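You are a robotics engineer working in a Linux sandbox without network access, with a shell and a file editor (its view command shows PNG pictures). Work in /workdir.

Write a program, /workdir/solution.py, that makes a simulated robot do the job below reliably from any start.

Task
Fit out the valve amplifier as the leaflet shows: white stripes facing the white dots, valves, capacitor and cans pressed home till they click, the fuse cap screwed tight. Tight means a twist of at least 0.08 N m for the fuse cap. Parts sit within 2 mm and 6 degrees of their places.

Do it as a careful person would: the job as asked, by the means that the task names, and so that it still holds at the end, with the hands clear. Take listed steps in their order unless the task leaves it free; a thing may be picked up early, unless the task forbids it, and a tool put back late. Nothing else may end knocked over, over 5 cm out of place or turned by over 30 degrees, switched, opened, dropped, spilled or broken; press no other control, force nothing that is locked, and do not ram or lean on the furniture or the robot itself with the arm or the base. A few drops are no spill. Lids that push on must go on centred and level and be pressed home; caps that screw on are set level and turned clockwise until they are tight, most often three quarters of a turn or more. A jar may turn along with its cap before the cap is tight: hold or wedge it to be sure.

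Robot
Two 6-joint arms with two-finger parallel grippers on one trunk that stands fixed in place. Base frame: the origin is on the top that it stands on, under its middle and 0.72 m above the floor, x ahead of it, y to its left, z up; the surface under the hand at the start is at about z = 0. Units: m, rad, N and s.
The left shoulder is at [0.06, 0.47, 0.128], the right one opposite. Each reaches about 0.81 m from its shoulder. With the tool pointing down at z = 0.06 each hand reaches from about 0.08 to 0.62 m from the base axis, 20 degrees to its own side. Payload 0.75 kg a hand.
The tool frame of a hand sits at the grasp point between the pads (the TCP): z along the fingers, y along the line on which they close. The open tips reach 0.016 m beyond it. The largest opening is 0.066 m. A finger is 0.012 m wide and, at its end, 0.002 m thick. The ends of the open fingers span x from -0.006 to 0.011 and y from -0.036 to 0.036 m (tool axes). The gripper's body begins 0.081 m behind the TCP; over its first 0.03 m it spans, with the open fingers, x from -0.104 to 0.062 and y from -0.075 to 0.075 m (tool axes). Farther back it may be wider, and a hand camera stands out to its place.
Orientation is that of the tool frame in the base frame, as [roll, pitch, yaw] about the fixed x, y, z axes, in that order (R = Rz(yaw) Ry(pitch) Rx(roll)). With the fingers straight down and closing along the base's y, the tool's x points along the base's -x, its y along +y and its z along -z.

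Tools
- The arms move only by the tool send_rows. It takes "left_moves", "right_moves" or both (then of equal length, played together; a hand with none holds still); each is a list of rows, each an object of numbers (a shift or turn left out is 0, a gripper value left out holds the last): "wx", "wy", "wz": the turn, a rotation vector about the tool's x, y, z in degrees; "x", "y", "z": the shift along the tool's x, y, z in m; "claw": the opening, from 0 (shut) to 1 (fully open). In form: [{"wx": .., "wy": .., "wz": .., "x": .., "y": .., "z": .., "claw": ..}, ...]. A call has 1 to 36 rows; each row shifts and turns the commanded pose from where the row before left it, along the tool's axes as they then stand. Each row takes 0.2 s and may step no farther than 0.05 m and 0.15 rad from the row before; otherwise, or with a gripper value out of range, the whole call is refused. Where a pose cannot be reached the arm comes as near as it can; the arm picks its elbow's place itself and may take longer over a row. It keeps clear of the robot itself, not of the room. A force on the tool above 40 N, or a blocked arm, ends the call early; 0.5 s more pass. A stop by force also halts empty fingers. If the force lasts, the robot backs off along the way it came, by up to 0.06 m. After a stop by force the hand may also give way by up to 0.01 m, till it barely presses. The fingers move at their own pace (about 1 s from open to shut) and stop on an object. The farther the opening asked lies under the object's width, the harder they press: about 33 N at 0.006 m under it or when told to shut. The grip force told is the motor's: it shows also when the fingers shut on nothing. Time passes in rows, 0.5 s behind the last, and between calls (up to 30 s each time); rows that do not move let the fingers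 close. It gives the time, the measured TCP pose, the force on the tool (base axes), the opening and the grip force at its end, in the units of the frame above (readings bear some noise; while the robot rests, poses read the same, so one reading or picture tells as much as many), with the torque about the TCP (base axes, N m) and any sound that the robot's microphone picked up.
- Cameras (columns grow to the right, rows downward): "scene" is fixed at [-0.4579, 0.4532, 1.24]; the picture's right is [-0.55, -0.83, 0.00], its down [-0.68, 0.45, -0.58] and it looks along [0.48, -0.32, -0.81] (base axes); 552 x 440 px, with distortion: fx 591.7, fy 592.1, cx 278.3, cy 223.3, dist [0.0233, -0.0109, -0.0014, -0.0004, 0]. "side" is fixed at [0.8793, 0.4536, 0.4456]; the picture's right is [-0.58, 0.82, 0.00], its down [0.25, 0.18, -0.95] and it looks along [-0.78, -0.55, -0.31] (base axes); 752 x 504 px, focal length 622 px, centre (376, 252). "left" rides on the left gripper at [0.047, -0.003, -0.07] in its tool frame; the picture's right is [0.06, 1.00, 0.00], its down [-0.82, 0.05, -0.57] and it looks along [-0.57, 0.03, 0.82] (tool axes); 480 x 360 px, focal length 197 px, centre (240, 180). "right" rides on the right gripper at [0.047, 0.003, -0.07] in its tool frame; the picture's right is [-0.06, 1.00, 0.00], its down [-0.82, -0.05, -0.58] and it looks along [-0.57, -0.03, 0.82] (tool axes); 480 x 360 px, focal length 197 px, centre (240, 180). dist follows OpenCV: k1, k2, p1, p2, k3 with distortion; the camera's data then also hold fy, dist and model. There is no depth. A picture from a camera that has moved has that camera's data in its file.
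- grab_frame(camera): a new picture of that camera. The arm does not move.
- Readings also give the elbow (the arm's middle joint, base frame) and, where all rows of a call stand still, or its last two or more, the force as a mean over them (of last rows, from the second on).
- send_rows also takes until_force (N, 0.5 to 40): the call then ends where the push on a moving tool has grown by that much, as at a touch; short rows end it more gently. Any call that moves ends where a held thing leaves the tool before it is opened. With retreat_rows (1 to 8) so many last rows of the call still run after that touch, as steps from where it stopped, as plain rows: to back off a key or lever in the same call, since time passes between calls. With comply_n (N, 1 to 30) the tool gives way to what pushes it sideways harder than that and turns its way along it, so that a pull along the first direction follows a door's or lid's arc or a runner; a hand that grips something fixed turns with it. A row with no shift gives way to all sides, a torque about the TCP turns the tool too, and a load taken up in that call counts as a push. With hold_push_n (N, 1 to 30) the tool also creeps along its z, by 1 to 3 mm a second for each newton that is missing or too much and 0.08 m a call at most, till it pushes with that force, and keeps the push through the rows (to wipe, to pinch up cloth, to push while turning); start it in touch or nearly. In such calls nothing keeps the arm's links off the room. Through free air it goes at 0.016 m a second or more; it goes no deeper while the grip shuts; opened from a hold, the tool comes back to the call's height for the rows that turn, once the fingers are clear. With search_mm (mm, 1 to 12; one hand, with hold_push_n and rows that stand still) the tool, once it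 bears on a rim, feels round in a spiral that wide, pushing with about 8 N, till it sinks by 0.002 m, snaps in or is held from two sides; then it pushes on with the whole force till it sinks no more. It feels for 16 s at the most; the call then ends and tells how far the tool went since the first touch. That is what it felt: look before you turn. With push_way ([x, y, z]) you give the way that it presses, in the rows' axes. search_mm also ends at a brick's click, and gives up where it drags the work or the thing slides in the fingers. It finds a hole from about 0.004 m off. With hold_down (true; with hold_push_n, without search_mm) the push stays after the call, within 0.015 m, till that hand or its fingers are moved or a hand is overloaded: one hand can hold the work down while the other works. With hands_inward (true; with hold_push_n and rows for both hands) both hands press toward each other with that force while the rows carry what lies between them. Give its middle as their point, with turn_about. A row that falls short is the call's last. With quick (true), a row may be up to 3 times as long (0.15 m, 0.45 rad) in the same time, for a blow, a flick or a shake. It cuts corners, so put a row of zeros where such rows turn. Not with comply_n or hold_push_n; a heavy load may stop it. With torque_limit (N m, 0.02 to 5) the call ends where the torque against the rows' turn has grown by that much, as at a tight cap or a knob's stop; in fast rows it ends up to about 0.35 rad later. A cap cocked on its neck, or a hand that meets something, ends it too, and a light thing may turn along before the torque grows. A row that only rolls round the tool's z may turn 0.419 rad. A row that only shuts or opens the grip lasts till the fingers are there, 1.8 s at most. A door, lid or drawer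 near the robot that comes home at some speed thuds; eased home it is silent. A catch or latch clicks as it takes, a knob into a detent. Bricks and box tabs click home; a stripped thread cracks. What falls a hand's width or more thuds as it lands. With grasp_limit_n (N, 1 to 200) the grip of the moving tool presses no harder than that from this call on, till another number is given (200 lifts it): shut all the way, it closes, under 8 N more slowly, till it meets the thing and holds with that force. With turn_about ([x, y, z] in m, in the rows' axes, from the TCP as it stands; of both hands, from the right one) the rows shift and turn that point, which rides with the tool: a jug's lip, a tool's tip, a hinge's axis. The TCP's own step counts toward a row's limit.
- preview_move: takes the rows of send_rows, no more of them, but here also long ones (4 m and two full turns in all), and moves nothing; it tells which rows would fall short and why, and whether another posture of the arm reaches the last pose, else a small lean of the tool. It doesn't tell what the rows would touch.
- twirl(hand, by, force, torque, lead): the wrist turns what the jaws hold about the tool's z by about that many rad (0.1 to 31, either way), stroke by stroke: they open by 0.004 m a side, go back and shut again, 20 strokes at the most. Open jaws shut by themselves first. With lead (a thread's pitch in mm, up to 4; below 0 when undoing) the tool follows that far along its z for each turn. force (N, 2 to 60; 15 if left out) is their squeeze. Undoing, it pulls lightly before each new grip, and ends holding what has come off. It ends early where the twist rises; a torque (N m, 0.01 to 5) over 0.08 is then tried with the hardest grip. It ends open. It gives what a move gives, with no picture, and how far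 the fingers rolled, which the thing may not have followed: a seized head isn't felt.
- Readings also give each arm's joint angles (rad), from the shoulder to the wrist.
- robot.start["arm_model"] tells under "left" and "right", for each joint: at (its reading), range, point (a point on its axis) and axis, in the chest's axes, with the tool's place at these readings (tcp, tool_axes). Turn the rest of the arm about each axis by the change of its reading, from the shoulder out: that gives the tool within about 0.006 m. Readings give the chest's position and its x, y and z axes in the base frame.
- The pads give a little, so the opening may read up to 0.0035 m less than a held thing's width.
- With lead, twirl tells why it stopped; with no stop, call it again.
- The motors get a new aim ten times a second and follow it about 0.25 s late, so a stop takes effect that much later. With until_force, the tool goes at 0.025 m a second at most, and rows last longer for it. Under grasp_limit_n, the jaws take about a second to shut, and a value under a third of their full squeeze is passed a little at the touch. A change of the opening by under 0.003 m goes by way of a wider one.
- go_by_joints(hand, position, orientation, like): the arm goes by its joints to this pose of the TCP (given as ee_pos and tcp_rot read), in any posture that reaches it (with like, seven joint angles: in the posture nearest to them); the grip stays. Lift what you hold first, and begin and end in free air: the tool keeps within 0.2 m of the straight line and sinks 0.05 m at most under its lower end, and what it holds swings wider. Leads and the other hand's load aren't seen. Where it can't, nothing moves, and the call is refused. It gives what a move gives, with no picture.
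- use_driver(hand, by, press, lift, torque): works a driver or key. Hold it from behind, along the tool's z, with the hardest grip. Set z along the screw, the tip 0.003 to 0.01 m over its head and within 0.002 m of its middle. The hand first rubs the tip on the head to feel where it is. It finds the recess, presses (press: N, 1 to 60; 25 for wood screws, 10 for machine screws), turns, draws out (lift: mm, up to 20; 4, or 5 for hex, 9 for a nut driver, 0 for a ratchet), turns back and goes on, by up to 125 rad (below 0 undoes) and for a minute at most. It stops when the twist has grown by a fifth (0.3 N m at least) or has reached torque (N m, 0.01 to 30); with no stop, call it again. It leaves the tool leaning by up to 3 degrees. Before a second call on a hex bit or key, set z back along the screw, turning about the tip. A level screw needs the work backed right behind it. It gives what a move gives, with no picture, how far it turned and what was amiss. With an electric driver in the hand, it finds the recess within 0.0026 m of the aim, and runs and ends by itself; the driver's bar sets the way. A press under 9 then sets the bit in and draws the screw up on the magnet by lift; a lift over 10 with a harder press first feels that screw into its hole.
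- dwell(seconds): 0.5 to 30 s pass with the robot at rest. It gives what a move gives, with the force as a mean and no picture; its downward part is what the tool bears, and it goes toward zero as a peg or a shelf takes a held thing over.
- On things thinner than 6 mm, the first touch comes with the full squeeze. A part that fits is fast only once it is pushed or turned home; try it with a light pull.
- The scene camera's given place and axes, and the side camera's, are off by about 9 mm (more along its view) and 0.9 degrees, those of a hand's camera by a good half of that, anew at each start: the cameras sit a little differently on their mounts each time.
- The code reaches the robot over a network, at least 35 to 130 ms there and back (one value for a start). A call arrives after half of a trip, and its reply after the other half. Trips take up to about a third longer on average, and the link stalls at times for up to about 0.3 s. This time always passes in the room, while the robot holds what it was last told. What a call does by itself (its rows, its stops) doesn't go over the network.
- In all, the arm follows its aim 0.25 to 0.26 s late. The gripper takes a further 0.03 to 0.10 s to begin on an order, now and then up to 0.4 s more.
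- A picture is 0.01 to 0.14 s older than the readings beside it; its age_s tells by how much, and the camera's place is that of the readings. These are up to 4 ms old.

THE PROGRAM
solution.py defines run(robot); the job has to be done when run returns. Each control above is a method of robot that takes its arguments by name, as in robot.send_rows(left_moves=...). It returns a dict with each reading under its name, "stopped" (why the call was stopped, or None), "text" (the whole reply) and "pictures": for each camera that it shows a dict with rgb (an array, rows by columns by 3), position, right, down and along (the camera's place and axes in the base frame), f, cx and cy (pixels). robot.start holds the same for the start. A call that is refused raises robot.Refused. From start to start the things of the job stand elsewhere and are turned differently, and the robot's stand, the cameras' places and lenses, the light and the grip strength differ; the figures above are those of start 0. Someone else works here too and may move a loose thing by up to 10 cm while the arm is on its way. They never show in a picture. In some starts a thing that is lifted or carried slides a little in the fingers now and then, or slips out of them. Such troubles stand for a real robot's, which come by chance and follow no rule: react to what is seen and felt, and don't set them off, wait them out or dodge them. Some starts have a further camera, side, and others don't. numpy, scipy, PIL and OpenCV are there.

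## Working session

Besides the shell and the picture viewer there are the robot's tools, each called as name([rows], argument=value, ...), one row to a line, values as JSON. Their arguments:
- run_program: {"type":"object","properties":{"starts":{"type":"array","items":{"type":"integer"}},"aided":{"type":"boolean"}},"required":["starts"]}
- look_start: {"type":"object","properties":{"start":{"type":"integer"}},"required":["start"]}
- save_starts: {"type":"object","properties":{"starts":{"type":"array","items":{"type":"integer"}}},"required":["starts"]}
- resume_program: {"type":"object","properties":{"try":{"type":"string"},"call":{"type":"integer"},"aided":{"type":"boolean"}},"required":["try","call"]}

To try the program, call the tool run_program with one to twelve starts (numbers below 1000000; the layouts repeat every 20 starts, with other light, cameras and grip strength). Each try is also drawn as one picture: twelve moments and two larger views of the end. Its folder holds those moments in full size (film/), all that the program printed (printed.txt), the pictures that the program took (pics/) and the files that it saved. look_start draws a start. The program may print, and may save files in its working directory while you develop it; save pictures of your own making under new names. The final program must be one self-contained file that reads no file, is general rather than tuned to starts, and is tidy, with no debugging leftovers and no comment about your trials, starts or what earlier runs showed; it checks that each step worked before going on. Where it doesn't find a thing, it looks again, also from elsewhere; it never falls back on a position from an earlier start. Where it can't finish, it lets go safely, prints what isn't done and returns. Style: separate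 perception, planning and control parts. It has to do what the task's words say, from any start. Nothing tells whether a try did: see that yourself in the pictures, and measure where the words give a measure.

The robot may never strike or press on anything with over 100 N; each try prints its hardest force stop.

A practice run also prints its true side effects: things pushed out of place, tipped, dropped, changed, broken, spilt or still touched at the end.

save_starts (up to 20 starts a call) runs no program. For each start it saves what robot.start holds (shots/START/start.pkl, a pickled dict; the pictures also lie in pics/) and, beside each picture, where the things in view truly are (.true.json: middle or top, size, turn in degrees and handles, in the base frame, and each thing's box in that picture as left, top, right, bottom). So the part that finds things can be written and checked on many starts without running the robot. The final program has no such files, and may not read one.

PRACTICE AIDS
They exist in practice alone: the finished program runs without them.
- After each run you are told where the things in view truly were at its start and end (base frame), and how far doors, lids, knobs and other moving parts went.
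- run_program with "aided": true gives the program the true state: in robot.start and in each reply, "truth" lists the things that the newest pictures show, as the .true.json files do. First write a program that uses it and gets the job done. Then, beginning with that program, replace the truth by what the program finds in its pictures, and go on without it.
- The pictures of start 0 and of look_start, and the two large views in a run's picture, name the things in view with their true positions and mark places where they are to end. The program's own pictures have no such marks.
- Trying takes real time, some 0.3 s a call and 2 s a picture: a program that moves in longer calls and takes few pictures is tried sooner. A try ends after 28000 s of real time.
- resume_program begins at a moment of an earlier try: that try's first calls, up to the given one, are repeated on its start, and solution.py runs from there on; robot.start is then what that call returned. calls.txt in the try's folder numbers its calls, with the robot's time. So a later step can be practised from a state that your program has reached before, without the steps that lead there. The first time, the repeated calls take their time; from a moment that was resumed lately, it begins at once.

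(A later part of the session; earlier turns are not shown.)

```bash
cd /workdir && cat src/60_arm.py src/70_hand.py
```

```text
# ---------------------------------------------------------------------------
# Control: moving one arm by its readings.
# ---------------------------------------------------------------------------

class Trouble(Exception):
    """A step didn't go as it should."""


class Arm:
    """One arm, its latest readings and the sounds heard while it moved."""

    def __init__(self, robot, name):
        self.robot, self.name = robot, name
        self.workspace = Workspace(robot.start, name)
        self.sounds, self.shut = [], False
        self.lean = np.eye(3)  # turns the orientation that the motors tell into the true one
        self._read(robot.start)

    def _read(self, reply):
        value = lambda key: np.array(reply[f"{self.name}_{key}"], float)
        self.tool = pose(self.lean @ Rotation.from_euler("xyz", value("tcp_rot")).as_matrix(), value("ee_pos"))
        self.opening, self.push = float(value("gripper_width")), value("wrist_force")[2]
        self.stopped = reply.get("stopped")
        self._listen(reply)

    def _listen(self, reply):
        self.sounds += re.findall("[a-z]+", str(reply.get("heard") or ""))

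    def level(self, up):
        """Corrects the readings, by which a level thing was seen with that normal. Returns the correction."""
        at = shift(*self.tool[:3, 3])
        correction = at @ turn(*np.cross(up, (0, 0, 1))) @ inverse(at)
        self.lean, self.tool = correction[:3, :3] @ self.lean, correction @ self.tool
        return correction

    def grab(self):
        reply = self.robot.grab_frame(camera=self.name)
        self._listen(reply)
        return reply["pictures"][self.name]

    def send(self, rows, **options):
        try:
            self._read(self.robot.send_rows(**{self.name + "_moves": rows}, **options))
        except self.robot.Refused as refusal:
            raise Trouble(f"the {self.name} arm refused a move: {refusal}") from None
        if "claw" in rows[0]:
            self.shut = rows[0]["claw"] == 0

    def _rows(self, start, end, stride):
        """Rows that lead straight from one pose to another."""
        start, end = (pose(self.lean.T @ m[:3, :3], m[:3, 3]) for m in (start, end))
        way = to_twist(inverse(start) @ end)
        count = int(np.ceil(max(norm(way[:3]) / stride, norm(way[3:]) / 0.14) - 1e-3))
        poses = [from_twist(way * k) for k in np.linspace(0, 1, count + 1)]
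        steps = [to_twist(inverse(a) @ b) for a, b in zip(poses, poses[1:])]
        return [dict(zip(("x", "y", "z", "wx", "wy", "wz"), np.r_[s[:3], s[3:] / DEG].tolist())) for s in steps]

    def move(self, *targets, stride=0.03, opening=None):
        """Goes from the pose read through the targets, resting a moment at each."""
        path = [self.tool, *targets]
        rows = [row for a, b in zip(path, path[1:]) for row in self._rows(a, b, stride) + [{}]]
        if opening is not None:
            rows[0]["claw"] = min(opening / OPENING, 1.0)
        for k in range(0, len(rows), 36):
            self.send(rows[k:k + 36])
            if self.stopped:
                raise Trouble(self.stopped)

    def settle(self, target, sideways, vertical, tries, stride=0.015):
        """Moves and corrects till the reading is near the target; soft joints stop short at first."""
        for _ in range(tries):
            error = to_twist(inverse(self.tool) @ target)
            level = abs(error[2]) < vertical
            if level and norm(error[:2]) < sideways and norm(error[3:]) < 1.2 * DEG:
                return
            self.move(target @ shift(z=-error[2] * level), stride=stride)

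    def feed(self, target, rim):
        """Comes down to the target in short steps, each of which takes out the sideways error.

        The tool passes the height rim over the target only when it is well centred. It stops early
        at a click or when it is held up.
        """
        lag = 0.0  # how far the command has gone on without the tool
        for step in range(30):
            error, height = to_twist(inverse(self.tool) @ target), self.tool[2, 3]
            if error[2] < 0 or "snap" in self.sounds or lag > 18 * MM or (lag > 5 * MM and self.push > 20):
                return
            down = 3 * MM
            if error[2] > rim and norm(error[:2]) > 0.8 * MM and step < 10:
                down = np.clip(error[2] - rim - 2 * MM, 0, down)
            self.move(target @ shift(z=down - error[2]))
            lag = max(lag + down - (height - self.tool[2, 3]), 0)

    def draw(self, start, height):
        """Lifts straight up from a pose, in short steps till the joints' slack is taken up."""
        for _ in range(8):
            risen = to_twist(inverse(start) @ self.tool)
            if -risen[2] > 4 * MM and norm(risen[:2]) < 1 * MM or -risen[2] > 12 * MM:
                break
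            self.move(start @ shift(z=risen[2] - 3 * MM))
        self.move(start @ shift(z=-height), stride=0.015)

    def rise(self, target):
        """Goes up after a descent, first taking up the joints' slack, which would swing the tool inward."""
        slack = shift(*self.workspace.outward(self.tool) * 2.5 * MM + (0, 0, 6 * MM))
        self.move(slack @ self.tool, slack @ target, stride=0.012)

    def grip(self, opening):
        self.send([{"claw": min(opening / OPENING, 1.0)}])
        if self.shut:
            self.send([{}])

    def _bear(self, rows, force, **options):
        down = self.tool[:3, :3].T @ self.lean @ (0, 0, -1)
        self.send(rows, hold_push_n=force, push_way=down.tolist(), **options)

    def press(self, force):
        """Pushes down till the tool sinks no more."""
        for _ in range(6):
            height = self.tool[2, 3]
            self._bear([{}] * 8, force)
            if height - self.tool[2, 3] < 1 * MM or "snap" in self.sounds:
                return

    def seek(self, force):
        """Pushes down, feeling round for the hole if the load lands on its rim."""
        self._bear([{}] * 8, force, search_mm=4)

    def roll(self, angle, step, **options):
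        """Turns the tool about its axis; positive is clockwise from above."""
        count = min(int(np.ceil(abs(angle) / step)), 35)
        self.send([{"wz": angle / count / DEG} for _ in range(count)] + [{}], **options)


# ---------------------------------------------------------------------------
# Control: what a hand can do by sight and touch.
# ---------------------------------------------------------------------------

class Hand:
    """An arm with its camera. Each skill checks its outcome and raises Trouble if that is amiss."""

    STROKE = 75 * DEG  # how far the hand turns to either side when it screws

    def __init__(self, robot, name, chassis, boards):
        self.arm = Arm(robot, name)
        self.eye = Eye(self.arm, robot.start["pictures"][name], [chassis, *boards.values()])
        self.chassis, self.board, self.side = chassis, boards[name], 1 if name == "left" else -1
        self.ready = False
        self.fumbles = 0   # setbacks with the present grasp
        self.searches = 0

    @property
    def load(self):
        return self.eye.parts[0] if self.eye.parts else None

    # Moving about

    def travel(self, end, opening=None):
        self.arm.move(*route(self.eye, self.arm.tool, end), end, opening=None if self.load else opening)

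    def rest(self):
        """Makes room for the other hand."""
        self.travel(pointing_down(0.25, 0.3 * self.side, 0.21))

    def recover(self):
        """Gets clear after a setback, keeping hold of the load if it is still in the fingers."""
        if self.load:
            self.fumbles += 1
            self.arm.grip(0)
            if self.arm.opening < 2 * MM:
                self.load.lose(*self.eye.ground(self.arm.tool[:3, 3]))
        elif self.arm.shut and self.arm.opening > 2 * MM:
            self.arm.grip(self.arm.opening + 15 * MM)
        if self.arm.tool[2, 3] < 0.19:
            self.arm.rise(shift(z=min(0.07, 0.2 - self.arm.tool[2, 3])) @ self.arm.tool)

    # Looking

    def views(self, x, y, first=0):
        """Looks down on a spot from one pose after another."""
        poses = survey_poses(x, y)
        for where in poses[first % len(poses):] + poses[:first % len(poses)]:
            self.travel(shift(z=30 * MM if self.load else 0) @ where, opening=OPENING)
            yield self.eye.look()

    def survey(self):
        """Calibrates the camera on the fingers, then finds the chassis and this side's board."""
        shots = []
        for where, opening in zip(survey_poses(0.28, 0.28 * self.side), np.array([66, 30, 48, 22, 57]) * MM):
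            self.travel(where, opening)
            self.arm.grip(opening)
            shots.append((self.arm.grab(), self.arm.opening))
            if len(shots) >= 3 and self.eye.calibrate(shots) > 0.55:
                break
        else:
            raise Trouble(f"the {self.arm.name} camera doesn't show the fingers")
        self.find(self.chassis)
        self.find(self.board)
        self.ready = True

    def find(self, fixture):
        """Looks for a fixture unless its place is known: where it was last seen, else on its side."""
        if self.eye.knows(fixture):
            return
        x, y = (0.21, 0.0) if fixture is self.chassis else (0.24, 0.27 * self.side)
        if fixture.pose is not None:
            x, y = fixture.pose[:2, 3]
        if fixture is self.chassis:
            y = y / 2 + 0.06 * self.side
        if not any(self.eye.find(fixture, view) for view in self.views(min(x + 0.05, 0.3), y)):
            raise Trouble(f"the {fixture.name} can't be found")

    def search(self, part):
        """Looks for a lost part from above, then closely at each likely spot; next time it looks elsewhere."""
        self.find(part.host)
        last, (x, y) = (part.host, part.place), self.eye.where(part)[:2, 3]
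        self.searches += 1
        tried = []
        for view in self.views(min(x + 0.03, 0.32), y, self.searches - 1):
            for host, place in self.eye.spot(part, self.follow(last[0], view))[:3]:
                if all(host is not other or norm(place[:2, 3] - at) > 8 * MM for other, at in tried):
                    tried.append((host, place[:2, 3]))
                    part.put(host, place)
                    self.find(host)
                    self.travel(self.over(part, clearing(part.kind) + 25 * MM))
                    if self.eye.check_standing(part, self.follow(host, self.eye.look()), 0.5):
                        return
                    part.lose(*last)
        part.lose(*((self.chassis, shift(z=DECK * MM)) if part.host is part.board else (part.board, part.home)))
        raise Trouble(f"the {part.kind.name} can't be found")

    def follow(self, fixture, view):
        if not self.eye.follow(fixture, view):
            raise Trouble(f"the {fixture.name} isn't where it was")
        return view

    def look_at(self, part):
        view = self.follow(part.host, self.eye.look())
        if not part.seat and not self.eye.check_standing(part, view):
            part.lose(part.host, part.place)
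            raise Trouble(f"the {part.kind.name} isn't where it was")
        return view

    def look_at_load(self, seat):
        part, view = self.load, self.follow(seat.host, self.eye.look())
        self.feel(part)
        if self.eye.check_held(part, view):
            if part.kind.striped:
                self.eye.check_stripe(part, view)
        elif seat.hold:
            raise Trouble(f"the {part.kind.name} doesn't sit in the fingers as it did")

    def feel(self, part, slack=0.5):
        """Checks that the fingers' opening suits the part, which may be too narrow by a share of its width."""
        if not part.kind.width * (1 - slack) - 1.5 * MM < self.arm.opening < part.kind.width + 2 * MM:
            raise Trouble(f"the {part.kind.name} isn't in the fingers")

    # Taking hold

    def over(self, part, height, yaw=0.0):
        """The tool's pose that height above its grasp on a standing part."""
        return self.eye.where(part) @ shift(z=height) @ turn(z=yaw) @ grasp(part.kind)

    def hover(self, part, yaw=0.0, back=0.0):
        """Goes over a standing part with open fingers and looks at it."""
        self.find(part.host)
        self.travel(self.over(part, clearing(part.kind) + 18 * MM, yaw) @ shift(x=back), part.kind.width + 18 * MM)
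        return self.look_at(part)

    def face_stripe(self, valve):
        """Turns a valve's frame to its stripe, looking from the sides as well if need be."""
        for side in 0, -45 * DEG, 45 * DEG:
            self.eye.check_stripe(valve, self.hover(valve, side, back=0 if valve.stripe_seen else 30 * MM))
            if valve.stripe_seen:
                return
        valve.place = valve.place @ turn(z=80 * DEG)  # the stripe is at the back: a side grasp brings it round

    def descend(self, part, yaw=0.0):
        self.arm.settle(self.over(part, clearing(part.kind), yaw), 3 * MM, 12 * MM, 3, stride=0.03)
        self.arm.move(self.over(part, 2 * MM, yaw), stride=0.015)

    def close_on(self, part, yaw=0.0):
        self.look_at(part)
        self.arm.settle(self.over(part, 0, yaw), 1.1 * MM, 2 * MM, 5)
        self.arm.grip(0)
        self.feel(part, slack=0.1)

    def pick(self, part):
        if part.kind.striped:
            self.face_stripe(part)
        else:
            self.hover(part)
        part.place = part.place @ turn(z=free_yaw(self.eye, part))
        part.stripe_seen = False  # to be read again in the hand, as closing fingers may roll a valve
        self.descend(part)
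        self.close_on(part)
        origin = self.eye.where(part)
        place = inverse(self.arm.tool) @ origin
        part.put(self.eye, shift(y=-apply(place, (0, 0, part.kind.grip))[1]) @ place)
        self.fumbles = 0
        self.arm.draw(origin @ inverse(part.place), 50 * MM)

    def let_go(self, part):
        self.arm.grip(part.kind.width + 15 * MM)
        offset = inverse(self.eye.where(part)) @ self.arm.tool @ inverse(grasp(part.kind))
        self.arm.rise(self.over(part, clearing(part.kind) + 3 * MM, heading(offset)))

    # Fitting

    def seating(self, seat, height):
        """The tool's pose that holds the load that height above a seat."""
        return self.eye.where(seat) @ shift(z=height) @ inverse(self.load.place)

    def offset(self, seat):
        """The load's pose in the frame of a seat."""
        return inverse(self.eye.where(seat)) @ self.eye.where(self.load)

    def carry(self, seat):
        """Brings the load over a seat, looking before it comes down; to the back row it goes from the front."""
        self.find(seat.host)
        front = 70 * MM if seat.hold and seat.place[1, 3] > 0 else 0
        end = shift(*self.eye.where(seat)[:3, 1] * -front) @ self.seating(seat, seat.gates[0] + 22 * MM)
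        self.arm.move(*route(self.eye, self.arm.tool, end))
        self.look_at_load(seat)
        if front:
            self.travel(self.seating(seat, seat.gates[0] + 22 * MM))

    def insert(self, seat):
        """Threads the load through the seat's gates and pushes it home."""
        part, clicks = self.load, seat.hold == "click"
        stops = [*seat.gates[:-1] - 3 * MM, -3 * MM if clicks else 2 * MM]
        for gate, stop in zip(seat.gates, stops):
            self.arm.settle(self.seating(seat, gate + 10 * MM), 2 * MM, 4 * MM, 3)
            self.look_at_load(seat)
            if seat.hold and part.kind.striped and not part.stripe_seen:
                raise Trouble(f"the stripe of the {seat.label} can't be seen")
            self.arm.feed(self.seating(seat, stop), gate - stop)
        if not clicks:
            self.arm.press(seat.push)
        if seat.gates[-1] > 5 * MM and self.offset(seat)[2, 3] > 4 * MM:
            self.arm.seek(seat.push)
        self.look_at_load(seat)
        if self.offset(seat)[2, 3] > (4 if seat.hold else 8) * MM:
            raise Trouble(f"the {seat.label} doesn't go in")
        if clicks:
            self.confirm_click(seat)

    def confirm_click(self, seat):
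        if "snap" not in self.arm.sounds:
            self.arm.press(seat.push + 6)
            self.look_at_load(seat)
        offset = self.offset(seat)
        if "snap" not in self.arm.sounds or "pop" in self.arm.sounds:
            raise Trouble(f"the {seat.label} didn't click home cleanly")
        if norm(offset[:2, 2]) > 4 * DEG:
            raise Trouble(f"the {seat.label} sits askew")
        if seat.kind.striped and abs(heading(offset)) > 4 * DEG:
            raise Trouble(f"the stripe of the {seat.label} is off its dot")

    def screw(self, cap):
        """Turns the gripped cap clockwise, stroke by stroke, till two strokes in a row find it tight."""
        yaw = lambda: heading(inverse(self.eye.where(cap)) @ self.arm.tool @ inverse(grasp(CAP)))
        tight = False
        for _ in range(14):
            angle, step, limit = (50 * DEG, 0.1, 0.14) if tight else (yaw() + self.STROKE, 0.2, 0.12)
            self.arm.roll(angle, step, torque_limit=limit, hold_push_n=3)
            stopped = "torque" in (self.arm.stopped or "")
            self.feel(cap, slack=0.1)
            if tight and stopped:
                return
            tight = stopped
            self.arm.grip(CAP.width + 12 * MM)
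            self.arm.roll(yaw() - self.STROKE, 0.4)
            self.close_on(cap, self.STROKE)
        raise Trouble("the fuse cap doesn't get tight")

    def deliver(self, seat):
        """Puts the load into a seat, makes it fast there and lets go."""
        part = self.load
        self.carry(seat)
        self.insert(seat)
        offset = self.offset(seat)
        stray = (0, 0) if seat.hold else offset[:2, 3]
        part.put(seat.host, seat.place @ flat(*stray, heading(offset)))
        if seat.hold in ("click", "thread"):
            part.seat = seat
            if seat.hold == "thread":
                self.screw(part)
            part.fast = True
        self.let_go(part)
        if seat.hold == "bore":
            self.look_at(part)
            part.seat, part.fast = seat, True

    def refasten(self, part):
        """Takes hold of a part in its seat and presses it home or screws it tight."""
        yaw = self.STROKE if part.seat.hold == "thread" else 0.0
        self.hover(part, yaw)
        self.descend(part, yaw)
        self.close_on(part, yaw)
        if part.seat.hold == "thread":
            self.screw(part)
        else:
            self.arm.press(part.seat.push + 2)
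        part.fast = True
        self.let_go(part)
```

```bash
cd /workdir && cat src/80_job.py src/90_run.py; echo ------; cat dbg.py; echo -----; cat instr.py; echo ------; cat tail.py; echo -----; cat st5.py; echo ----; cat lv.py; echo ----; cat sp.py; echo ----; cat sm.py
```

```text
# ---------------------------------------------------------------------------
# The job: the leaflet's steps in their order, taken up again after each setback.
# ---------------------------------------------------------------------------

class Job:
    """Fits out the amplifier."""

    EASY_STRETCH, FULL_STRETCH = 0.96, 0.985
    PATIENCE = 8  # setbacks in a row

    def __init__(self, robot):
        self.chassis = Fixture("chassis", chassis_shape(), DECK)
        boards = {"left": Fixture("large board", large_board_shape(), BOARD, LARGE_BOARD_KIT),
                  "right": Fixture("small board", small_board_shape(), BOARD, SMALL_BOARD_KIT, LEAFLET_ROOM)}
        self.parts = [part for board in boards.values() for part in board.parts]
        self.seats = leaflet(self.chassis)
        self.hands = [Hand(robot, name, self.chassis, boards) for name in ("right", "left")]
        self.active = self.hands[1]

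    def undone(self):
        return [seat for seat in self.seats if not any(part.seat is seat and part.fast for part in self.parts)]

    def part_for(self, seat):
        """The part that is in the seat already, else the spare one that has come farthest."""
        parts = [part for part in self.parts if part.kind is seat.kind and part.seat in (seat, None)]
        return max(parts, key=lambda part: (part.seat is seat, part is self.active.load, part.host is self.chassis))

    def stretch(self, hand, thing):
        return hand.arm.workspace.stretch(hand.eye.where(thing) @ shift(z=clearing(thing.kind)) @ grasp(thing.kind))

    def hands_for(self, thing, limit):
        """The hands that reach a part or a seat, the nearer one first; at least one."""
        nearer, other = sorted(self.hands, key=lambda hand: self.stretch(hand, thing))
        return [nearer, other] if self.stretch(other, thing) < limit else [nearer]

    def waiting_place(self, taker):
        """A free spot for the active hand's load, within easy reach of the hand that is to take it on."""
        eye, load = self.active.eye, self.active.load

        def free(spot):
            at = eye.where(spot)[:2, 3]
            return norm(at) > 0.11 and all(
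                norm(eye.where(part)[:2, 3] - at) > part.kind.radius + load.kind.radius + 15 * MM
                for part in self.parts if part is not load and not part.lost)

        strain = lambda spot: max(self.stretch(self.active, spot), self.stretch(taker, spot), 0.93)
        return min(waiting_places(load, self.chassis), key=lambda spot: (not free(spot), strain(spot)))

    def use(self, hand):
        if hand is not self.active:
            self.active.rest()
        self.active = hand
        return hand

    def advance(self, seat):
        """Takes the next action on the way to filling a seat."""
        for hand in self.hands:
            if not hand.ready:
                return self.use(hand).survey()
        hand, part, fitters = self.active, self.part_for(seat), self.hands_for(seat, self.EASY_STRETCH)
        if hand.load is part and hand not in fitters:
            hand.deliver(self.waiting_place(fitters[0]))
        elif hand.load is part and hand.fumbles < 2:
            hand.deliver(seat)
        elif hand.load:
            hand.deliver(self.waiting_place(hand))
        elif part.seat:
            self.use(fitters[0]).refasten(part)
        elif part.lost:
            self.use(self.hands_for(part, 0)[0]).search(part)
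        else:
            takers = self.hands_for(part, self.FULL_STRETCH)
            self.use(next((hand for hand in takers if hand in fitters), takers[0])).pick(part)

    def heed_sounds(self, seat):
        """A pop tells that something came loose: the topmost part at that seat has to be pressed again."""
        if any("pop" in hand.arm.sounds for hand in self.hands):
            stack = [part for part in self.parts if part.seat and norm((part.place - seat.place)[:2, 3]) < 10 * MM]
            if stack:
                max(stack, key=lambda part: self.seats.index(part.seat)).fast = False
        for hand in self.hands:
            hand.arm.sounds.clear()

    def work(self):
        setbacks, fewest, shaken = 0, len(self.seats), False
        for _ in range(200):
            undone = self.undone()
            if len(undone) < fewest:
                setbacks, fewest = 0, len(undone)
            if not undone or setbacks >= self.PATIENCE:
                return
            try:
                if shaken:
                    self.active.recover()
                else:
                    self.advance(undone[0])
                shaken = False
            except Trouble as trouble:
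                print(f"Setback: {trouble}.")
                setbacks, shaken = setbacks + 1, True
            self.heed_sounds(undone[0])

    def withdraw(self):
        """Stands down whatever is still held and takes the hand clear."""
        hand = self.active
        for _ in range(3):
            try:
                hand.recover()
                if hand.load:
                    hand.deliver(self.waiting_place(hand))
                return hand.rest()
            except Trouble as trouble:
                print(f"Setback: {trouble}.")
        with contextlib.suppress(Trouble):
            if hand.load:
                hand.arm.press(4)
                hand.arm.grip(hand.arm.opening + 15 * MM)
                hand.arm.rise(shift(z=0.08) @ hand.arm.tool)


def run(robot):
    job = Job(robot)
    job.work()
    job.withdraw()
    undone = [seat.label for seat in job.undone()]
    print("Not fitted: " + ", ".join(undone) + "." if undone else "The amplifier is fitted out.")
------
# ---- development helpers -------------------------------------------------
import pickle, time
np.set_printoptions(suppress=True)
def wrap(angle): return (angle + np.pi) % (2 * np.pi) - np.pi
def show(m):
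    v=to_twist(m); return 'mm %s deg %s'%(np.round(v[:3]*1e3,1),np.round(np.degrees(v[3:]),1))
def overlay(view,things,scale=2,gamma=0.7,hide=()):
    pic=view.picture
    im=((pic.rgb[...,::-1]/255.)**gamma*255).astype(np.uint8); im=cv2.resize(im,None,fx=scale,fy=scale,interpolation=cv2.INTER_CUBIC)
    if things:
        P,_=visible_edges(list(things),list(hide),view.camera[:3,3]); q=apply(inverse(view.camera),P); q=q[q[:,2]>0.005]; u=pic.project(q); u=u[pic.shows(u)]
        for p in u: cv2.circle(im,tuple(np.round((p+.5)*scale-.5).astype(int).tolist()),1 if scale>2 else 0,(0,255,0),-1)
    return im[::-1,::-1].copy()
def truth_pose(truth,name):
    t=[t for t in truth if name in t['name']][0]; return flat(t['centre'][0],t['centre'][1],np.radians(t['yaw']))
def down(x,y,z,yaw=0,pitch=0):
    return shift(x,y,z)@turn(z=yaw*DEG)@turn(y=pitch*DEG)@turn(y=np.pi)
-----
LOG=[]; STATE={'t':0,'things':[]}; OUT=[]
def log(*a): OUT.append(' '.join(str(x) for x in a))
def note_truth(truth):
    known=STATE['things']
    for name in set(t['name'] for t in truth):
        new=[t for t in truth if t['name']==name]; old=[t for t in known if t['name']==name]
        if STATE.get('first',True): known+=new; continue
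        pairs=sorted([(np.linalg.norm(np.array(a['centre'])-b['centre']),i,j) for i,a in enumerate(new) for j,b in enumerate(old)])
        ui,uj=set(),set()
        for d,i,j in pairs:
            if i in ui or j in uj: continue
            ui.add(i); uj.add(j); a,b=new[i],old[j]
            if d>0.0025 or abs(a['tilt']-b['tilt'])>1 or abs(wrap((a['yaw']-b['yaw'])*DEG))>2.5*DEG:
                log('        T',name,a['centre'],'yaw',a['yaw'],'tilt',a['tilt'],'(%.0f mm)'%(d*1e3)); b.update(a)
        known+=[a for i,a in enumerate(new) if i not in ui]
    STATE['first']=False
def instrument(robot):
    if robot.start.get('truth'): note_truth(robot.start['truth'])
    def wrap_(cls,name,after):
        f=getattr(cls,name)
        def g(self,*a,**k):
            out=f(self,*a,**k); after(self,out,*a,**k); return out
        setattr(cls,name,g)
    def before(cls,name,fn):
        if not hasattr(cls,name): return
        f=getattr(cls,name)
        def g(self,*a,**k):
            fn(self,*a,**k); return f(self,*a,**k)
        setattr(cls,name,g)
    def read(self,out,reply):
        self.reply=reply; STATE['t']=reply['clock']; STATE['n']=STATE.get('n',0)+1
        if reply['stopped'] or reply.get('heard'): log('   ! t%.0f'%reply['clock'],self.name,(reply['stopped'] or '').replace('; the commanded pose is now the measured one','')[:150],'heard:',reply.get('heard'),'F',reply[self.name+'_wrist_force'],'Tz',reply[self.name+'_torque'][2],'w %.1f'%(self.opening*1e3),'p',reply[self.name+'_ee_pos'])
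    wrap_(Arm,'_read',read)
    grab=robot.grab_frame
    def grab2(camera):
        r=grab(camera=camera)
        if r.get('truth'): note_truth(r['truth'])
        STATE['truth']=r.get('truth'); return r
    robot.grab_frame=grab2
    def grabbed(self,out): STATE['d']=out; STATE['k']=len(LOG); LOG.append(dict(h=self.name,d=dict(out,rgb=cv2.imencode('.png',out['rgb'])[1]),r={k:v for k,v in self.reply.items() if k not in('pictures','text')},mount=[h.eye.mount for h in STATE['hands'] if h.arm is self][0],tool=self.tool,tag=STATE.get('tag'),kind=None,truth=STATE['truth']))
    wrap_(Arm,'grab',grabbed)
    wrap_(Eye,'calibrate',lambda s,o,*a: log('calib %.2f'%o,show(inverse(s.given_mount)@s.mount)))
    def ff(s,f,F,v,g,c):
        log('  [%d] t%.0f %s %.2f/%d %s'%(STATE['k'],STATE['t'],F.name,f.support,f.count,show(inverse(g)@f.pose)))
        if f.support>LOG[-1].get('support',0): LOG[-1].update(track=f.pose,F=F.name,parts=[(p.kind.name,p.place) for p in F.parts],support=f.support)
    wrap_(Eye,'_fit_fixture',ff)
    def fp(s,f,p,v,g,c):
        log('      %s %s %.2f/%d %s'%(p.kind.name,'held' if p.host is s else 'stands',f.support,f.count,show(inverse(g)@f.pose))); LOG[-1].update(kind=p.kind.name,part=f.pose,held=p.host is s,psupport=f.support)
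    wrap_(Eye,'_fit_part',fp)
    fs=globals()['find_stripe']
    def fs2(*a):
        o=fs(*a); log('      stripe %.1f (%.2f)'%(o[0]/DEG,o[1])); return o
    globals()['find_stripe']=fs2
    for n in ('pick','carry','insert','screw','let_go','search','refasten','recover'):
        before(Hand,n,lambda s,p=None,*a,n=n,**k: (STATE.update(tag=n),log('== t%.0f'%STATE['t'],s.arm.name,n,getattr(p,'label',None) or p and p.kind.name),STATE.update(seat=p) if n=='carry' else 0))
    def sk(tag):
        def f(s,*a):
            for hand in STATE['hands']:
                if s in (hand.arm,hand) and hand.load: log('      foot',tag,'t%.0f'%STATE['t'],show(hand.offset(STATE['seat'])))
        return f
    before(Arm,'seek',sk('>seek')); wrap_(Arm,'seek',sk('seek>')); before(Arm,'press',sk('>press')); wrap_(Arm,'press',sk('press>'))
    wrap_(Hand,'insert',sk('end'))
    before(Arm,'feed',lambda s,*a: (STATE.update(feed=1),sk('>feed')(s))); wrap_(Arm,'feed',lambda s,o,*a: (STATE.update(feed=0),sk('feed>')(s)))
    def stepped(s,o,*a,**k):
        if STATE.get('feed'):
            hand=[h for h in STATE['hands'] if h.arm is s][0]
            if hand.load: log('         step',np.round(to_twist(hand.offset(STATE['seat']))[:3]*1e3,1),'F',s.reply[s.name+'_wrist_force'])
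    wrap_(Arm,'move',stepped)
    wrap_(Eye,'_track',lambda s,o,F,v,f: LOG[-1].update(track=F.pose,tool=v.tool))
    wrap_(Job,'__init__',lambda s,o,*a: STATE.update(hands=s.hands,job=s))
    init=Trouble.__init__
    def ti(self,*a): init(self,*a); log('TROUBLE t%.0f'%STATE['t'],a[0])
    Trouble.__init__=ti
def dump(robot):
    pickle.dump((robot.start,LOG),open('log.pkl','wb')); open('log.txt','w').write('\n'.join(OUT)+'\n')
------
plain_run=run
def run(robot):
    instrument(robot)
    try: plain_run(robot)
    finally:
        robot.grab_frame(camera='scene'); dump(robot)
-----
def run(robot):
    instrument(robot)
    try:
        job=Job(robot)
        for h in job.hands: job.use(h).survey()
        right,left=job.hands
        P=job.parts; r=[p for p in P if p.kind is PREAMP]; c=[p for p in P if p.kind is CAN]
        order=[(right,p,d) for p,d in zip(r+c,(6,13,19,6,12,18))]
        order+=[(left,P[0],8),(left,P[0],20),(left,P[1],10),(left,P[2],22),(left,P[3],7),(left,P[3],18),(left,P[4],0),(left,P[4],4),(left,P[5],7)]
        dr=Arm.draw
        def draw(s,start,height):
            mv=s.move
            def move(*a,**k):
                mv(*a,**k); log('      draw',np.round(to_twist(inverse(start)@s.tool)[:3]*1e3,1))
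            s.move=move
            try: dr(s,start,height)
            finally: del s.move
        Arm.draw=draw
        Hand.feel=lambda s,p,slack=0: log('   opening %.1f'%(s.arm.opening*1e3))
        for hand,p,d in order:
            job.use(hand); g=p.kind.grip
            try:
                p.kind.grip=g+d*MM
                hand.pick(p)
                def shot():
                    v=hand.eye.look(); LOG[-1].update(slide=d,place=p.place.copy(),skind=p.kind.name,solids=[w for s,w in hand.eye.solids([p])][:0])
                shot(); hand.arm.move(shift(z=0.04)@hand.arm.tool); shot()
                hand.deliver(waiting_places(p,job.chassis)[0])
            except Trouble as t:
                print(p.kind.name,t); hand.recover()
                if hand.load: job.withdraw()
            p.kind.grip=g
        job.withdraw()
    finally:
        robot.grab_frame(camera='scene'); dump(robot)
----
# view logged pictures with overlays: python3 lv.py RUN k1 k2 ... [-s scale] [-c cols] [--crop l t r b]
import sys,argparse
from dcore import *
ap=argparse.ArgumentParser(); ap.add_argument('run'); ap.add_argument('ks',type=int,nargs='+'); ap.add_argument('-s',type=float,default=1); ap.add_argument('-c',type=int,default=3); ap.add_argument('--crop',type=int,nargs=4); ap.add_argument('-n',action='store_true'); ap.add_argument('-o',default='v/a.png')
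def load(run):
    start,LOG=pickle.load(open(f'runs/{run}/log.pkl','rb'))
    for e in LOG:
        if e['d']['rgb'].ndim<3: e['d']['rgb']=cv2.imdecode(e['d']['rgb'],1)
    return start,LOG
KINDS={k.name:k for k in (RECTIFIER,OUTPUT,CAPACITOR,FUSE,CAP,PREAMP,CAN)}
SHAPES={'chassis':chassis_shape(),'large board':large_board_shape(),'small board':small_board_shape()}
def tool_of(e):
    if 'tool' in e: return e['tool']
    h=e['h']; return pose(Rotation.from_euler('xyz',e['r'][h+'_tcp_rot']).as_matrix(),e['r'][h+'_ee_pos'])
def view_of(e):
    eye=Eye.__new__(Eye); eye.mount=e['mount']; return eye.view(e['d'],tool_of(e),e['r'][e['h']+'_gripper_width'])
if __name__=='__main__':
    a=ap.parse_args(); start,LOG=load(a.run); ims=[]
    for k in a.ks:
        e=LOG[k]; v=view_of(e); things=[]
        if 'track' in e and not a.n: things=[(SHAPES[e['F']],e['track'])]
        if e.get('kind') and not a.n: things.append((KINDS[e['kind']].shape,e['part']))
        im=overlay(v,things,scale=3)
        if a.crop: l,t,r,b=[3*x for x in a.crop]; im=im[t:b,l:r]
        im=cv2.resize(im,None,fx=a.s/3,fy=a.s/3,interpolation=cv2.INTER_AREA); cv2.putText(im,str(k),(3,14),0,0.5,(0,255,255),1); ims.append(im)
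    while len(ims)%a.c and len(ims)>a.c: ims.append(ims[0]*0)
    cv2.imwrite(a.o,np.vstack([np.hstack(ims[i:i+a.c]) for i in range(0,len(ims),a.c)]))
----
import sys,glob,collections,time
from lv import *
class FakeArm: pass
def world(e):
    ch=Fixture("chassis",chassis_shape(),DECK); b={"large board":Fixture("large board",large_board_shape(),BOARD,LARGE_BOARD_KIT),"small board":Fixture("small board",small_board_shape(),BOARD,SMALL_BOARD_KIT)}
    eye=Eye.__new__(Eye); eye.arm=FakeArm(); eye.arm.tool=tool_of(e); eye.fixtures=[ch,*b.values()]; eye.tracks={}; eye.parts=[]; eye.mount=e['mount']
    return eye,ch,b
if __name__=='__main__':
  R=collections.defaultdict(list)
  for f in sorted(glob.glob('runs/019*/log.pkl'))[:int(sys.argv[1])]:
    start,LOG=load(f.split('/')[1]); cpose={}
    for k,e in enumerate(LOG[:14]):
        if e.get('F')=='chassis': cpose[e['h']]=e['track']
        if e['tag'] is None and e.get('F','chassis')!='chassis':
            eye,ch,b=world(e); B=b[e['F']]; B.pose=e['track']; ch.pose=cpose[e['h']]; v=view_of(e)
            kinds=set()
            for p in list(B.parts):
                if p.kind in kinds: continue
                kinds.add(p.kind); true=p.place.copy(); p.lost=True; t=time.time()
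                ok=eye.spot(p,v); err=norm((eye.where(p)-B.pose@true)[:2,3])*1e3 if ok else -1
                p.put(B,true)
                ghost=Part(p.kind,B,(0,0,9)); ghost.lost=True; fp=eye.spot(ghost,v); ghost.host.parts.remove(ghost)
                R[p.kind.name].append((round(err),int(fp)))
  for n,r in R.items(): print(n,'err',[a for a,b in r],'false',sum(b for a,b in r))
----
# summary of a run's log: worst supports, big corrections, troubles
import re,sys
for run in sys.argv[1:]:
    L=open(f'runs/{run}/log.txt').read().split('\n'); print('#####',run); head=None; shown=None
    for i,l in enumerate(L):
        if l.startswith('=='): head=l
        flag=l.startswith('TROUBLE') or ('!' in l[:5] and 'heard: snap ' not in l and 'torque grew' not in l)
        m=re.search(r'([\d.]+)/(\d+) mm \[(.*?)\] deg \[(.*?)\]',l)
        if m and head:
            s=float(m[1]); d=[abs(float(x)) for x in m[3].split()]; r=[abs(float(x)) for x in m[4].split()]
            if 'held' in l: flag=s<0.55 or max(d[0],d[2])>2.8 or d[1]>3.5 or max(r)>3.5
            elif 'stands' in l: flag=s<0.48 or max(d)>2 and "let_go" not in head
            else: flag=s<0.52 or max(d)>25 or max(r)>3
        m=re.search(r'stripe (\S+) \((\S+)\)',l)
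        if m and head and 'pick' not in head: flag=abs(float(m[1]))>4 and float(m[2])>0.12
        m=re.search(r'  T (.*) \[.*tilt (\d+) \((\d+) mm',l)
        if m: flag=int(m[2])>4 or (('board' in m[1] or 'chassis' in m[1] or 'leaflet' in m[1]) and int(m[3])>4) or (head is None or 'pick' in head) and int(m[3])>4
        if flag:
            if shown!=head: print(head); shown=head
            print(l[:190])
```

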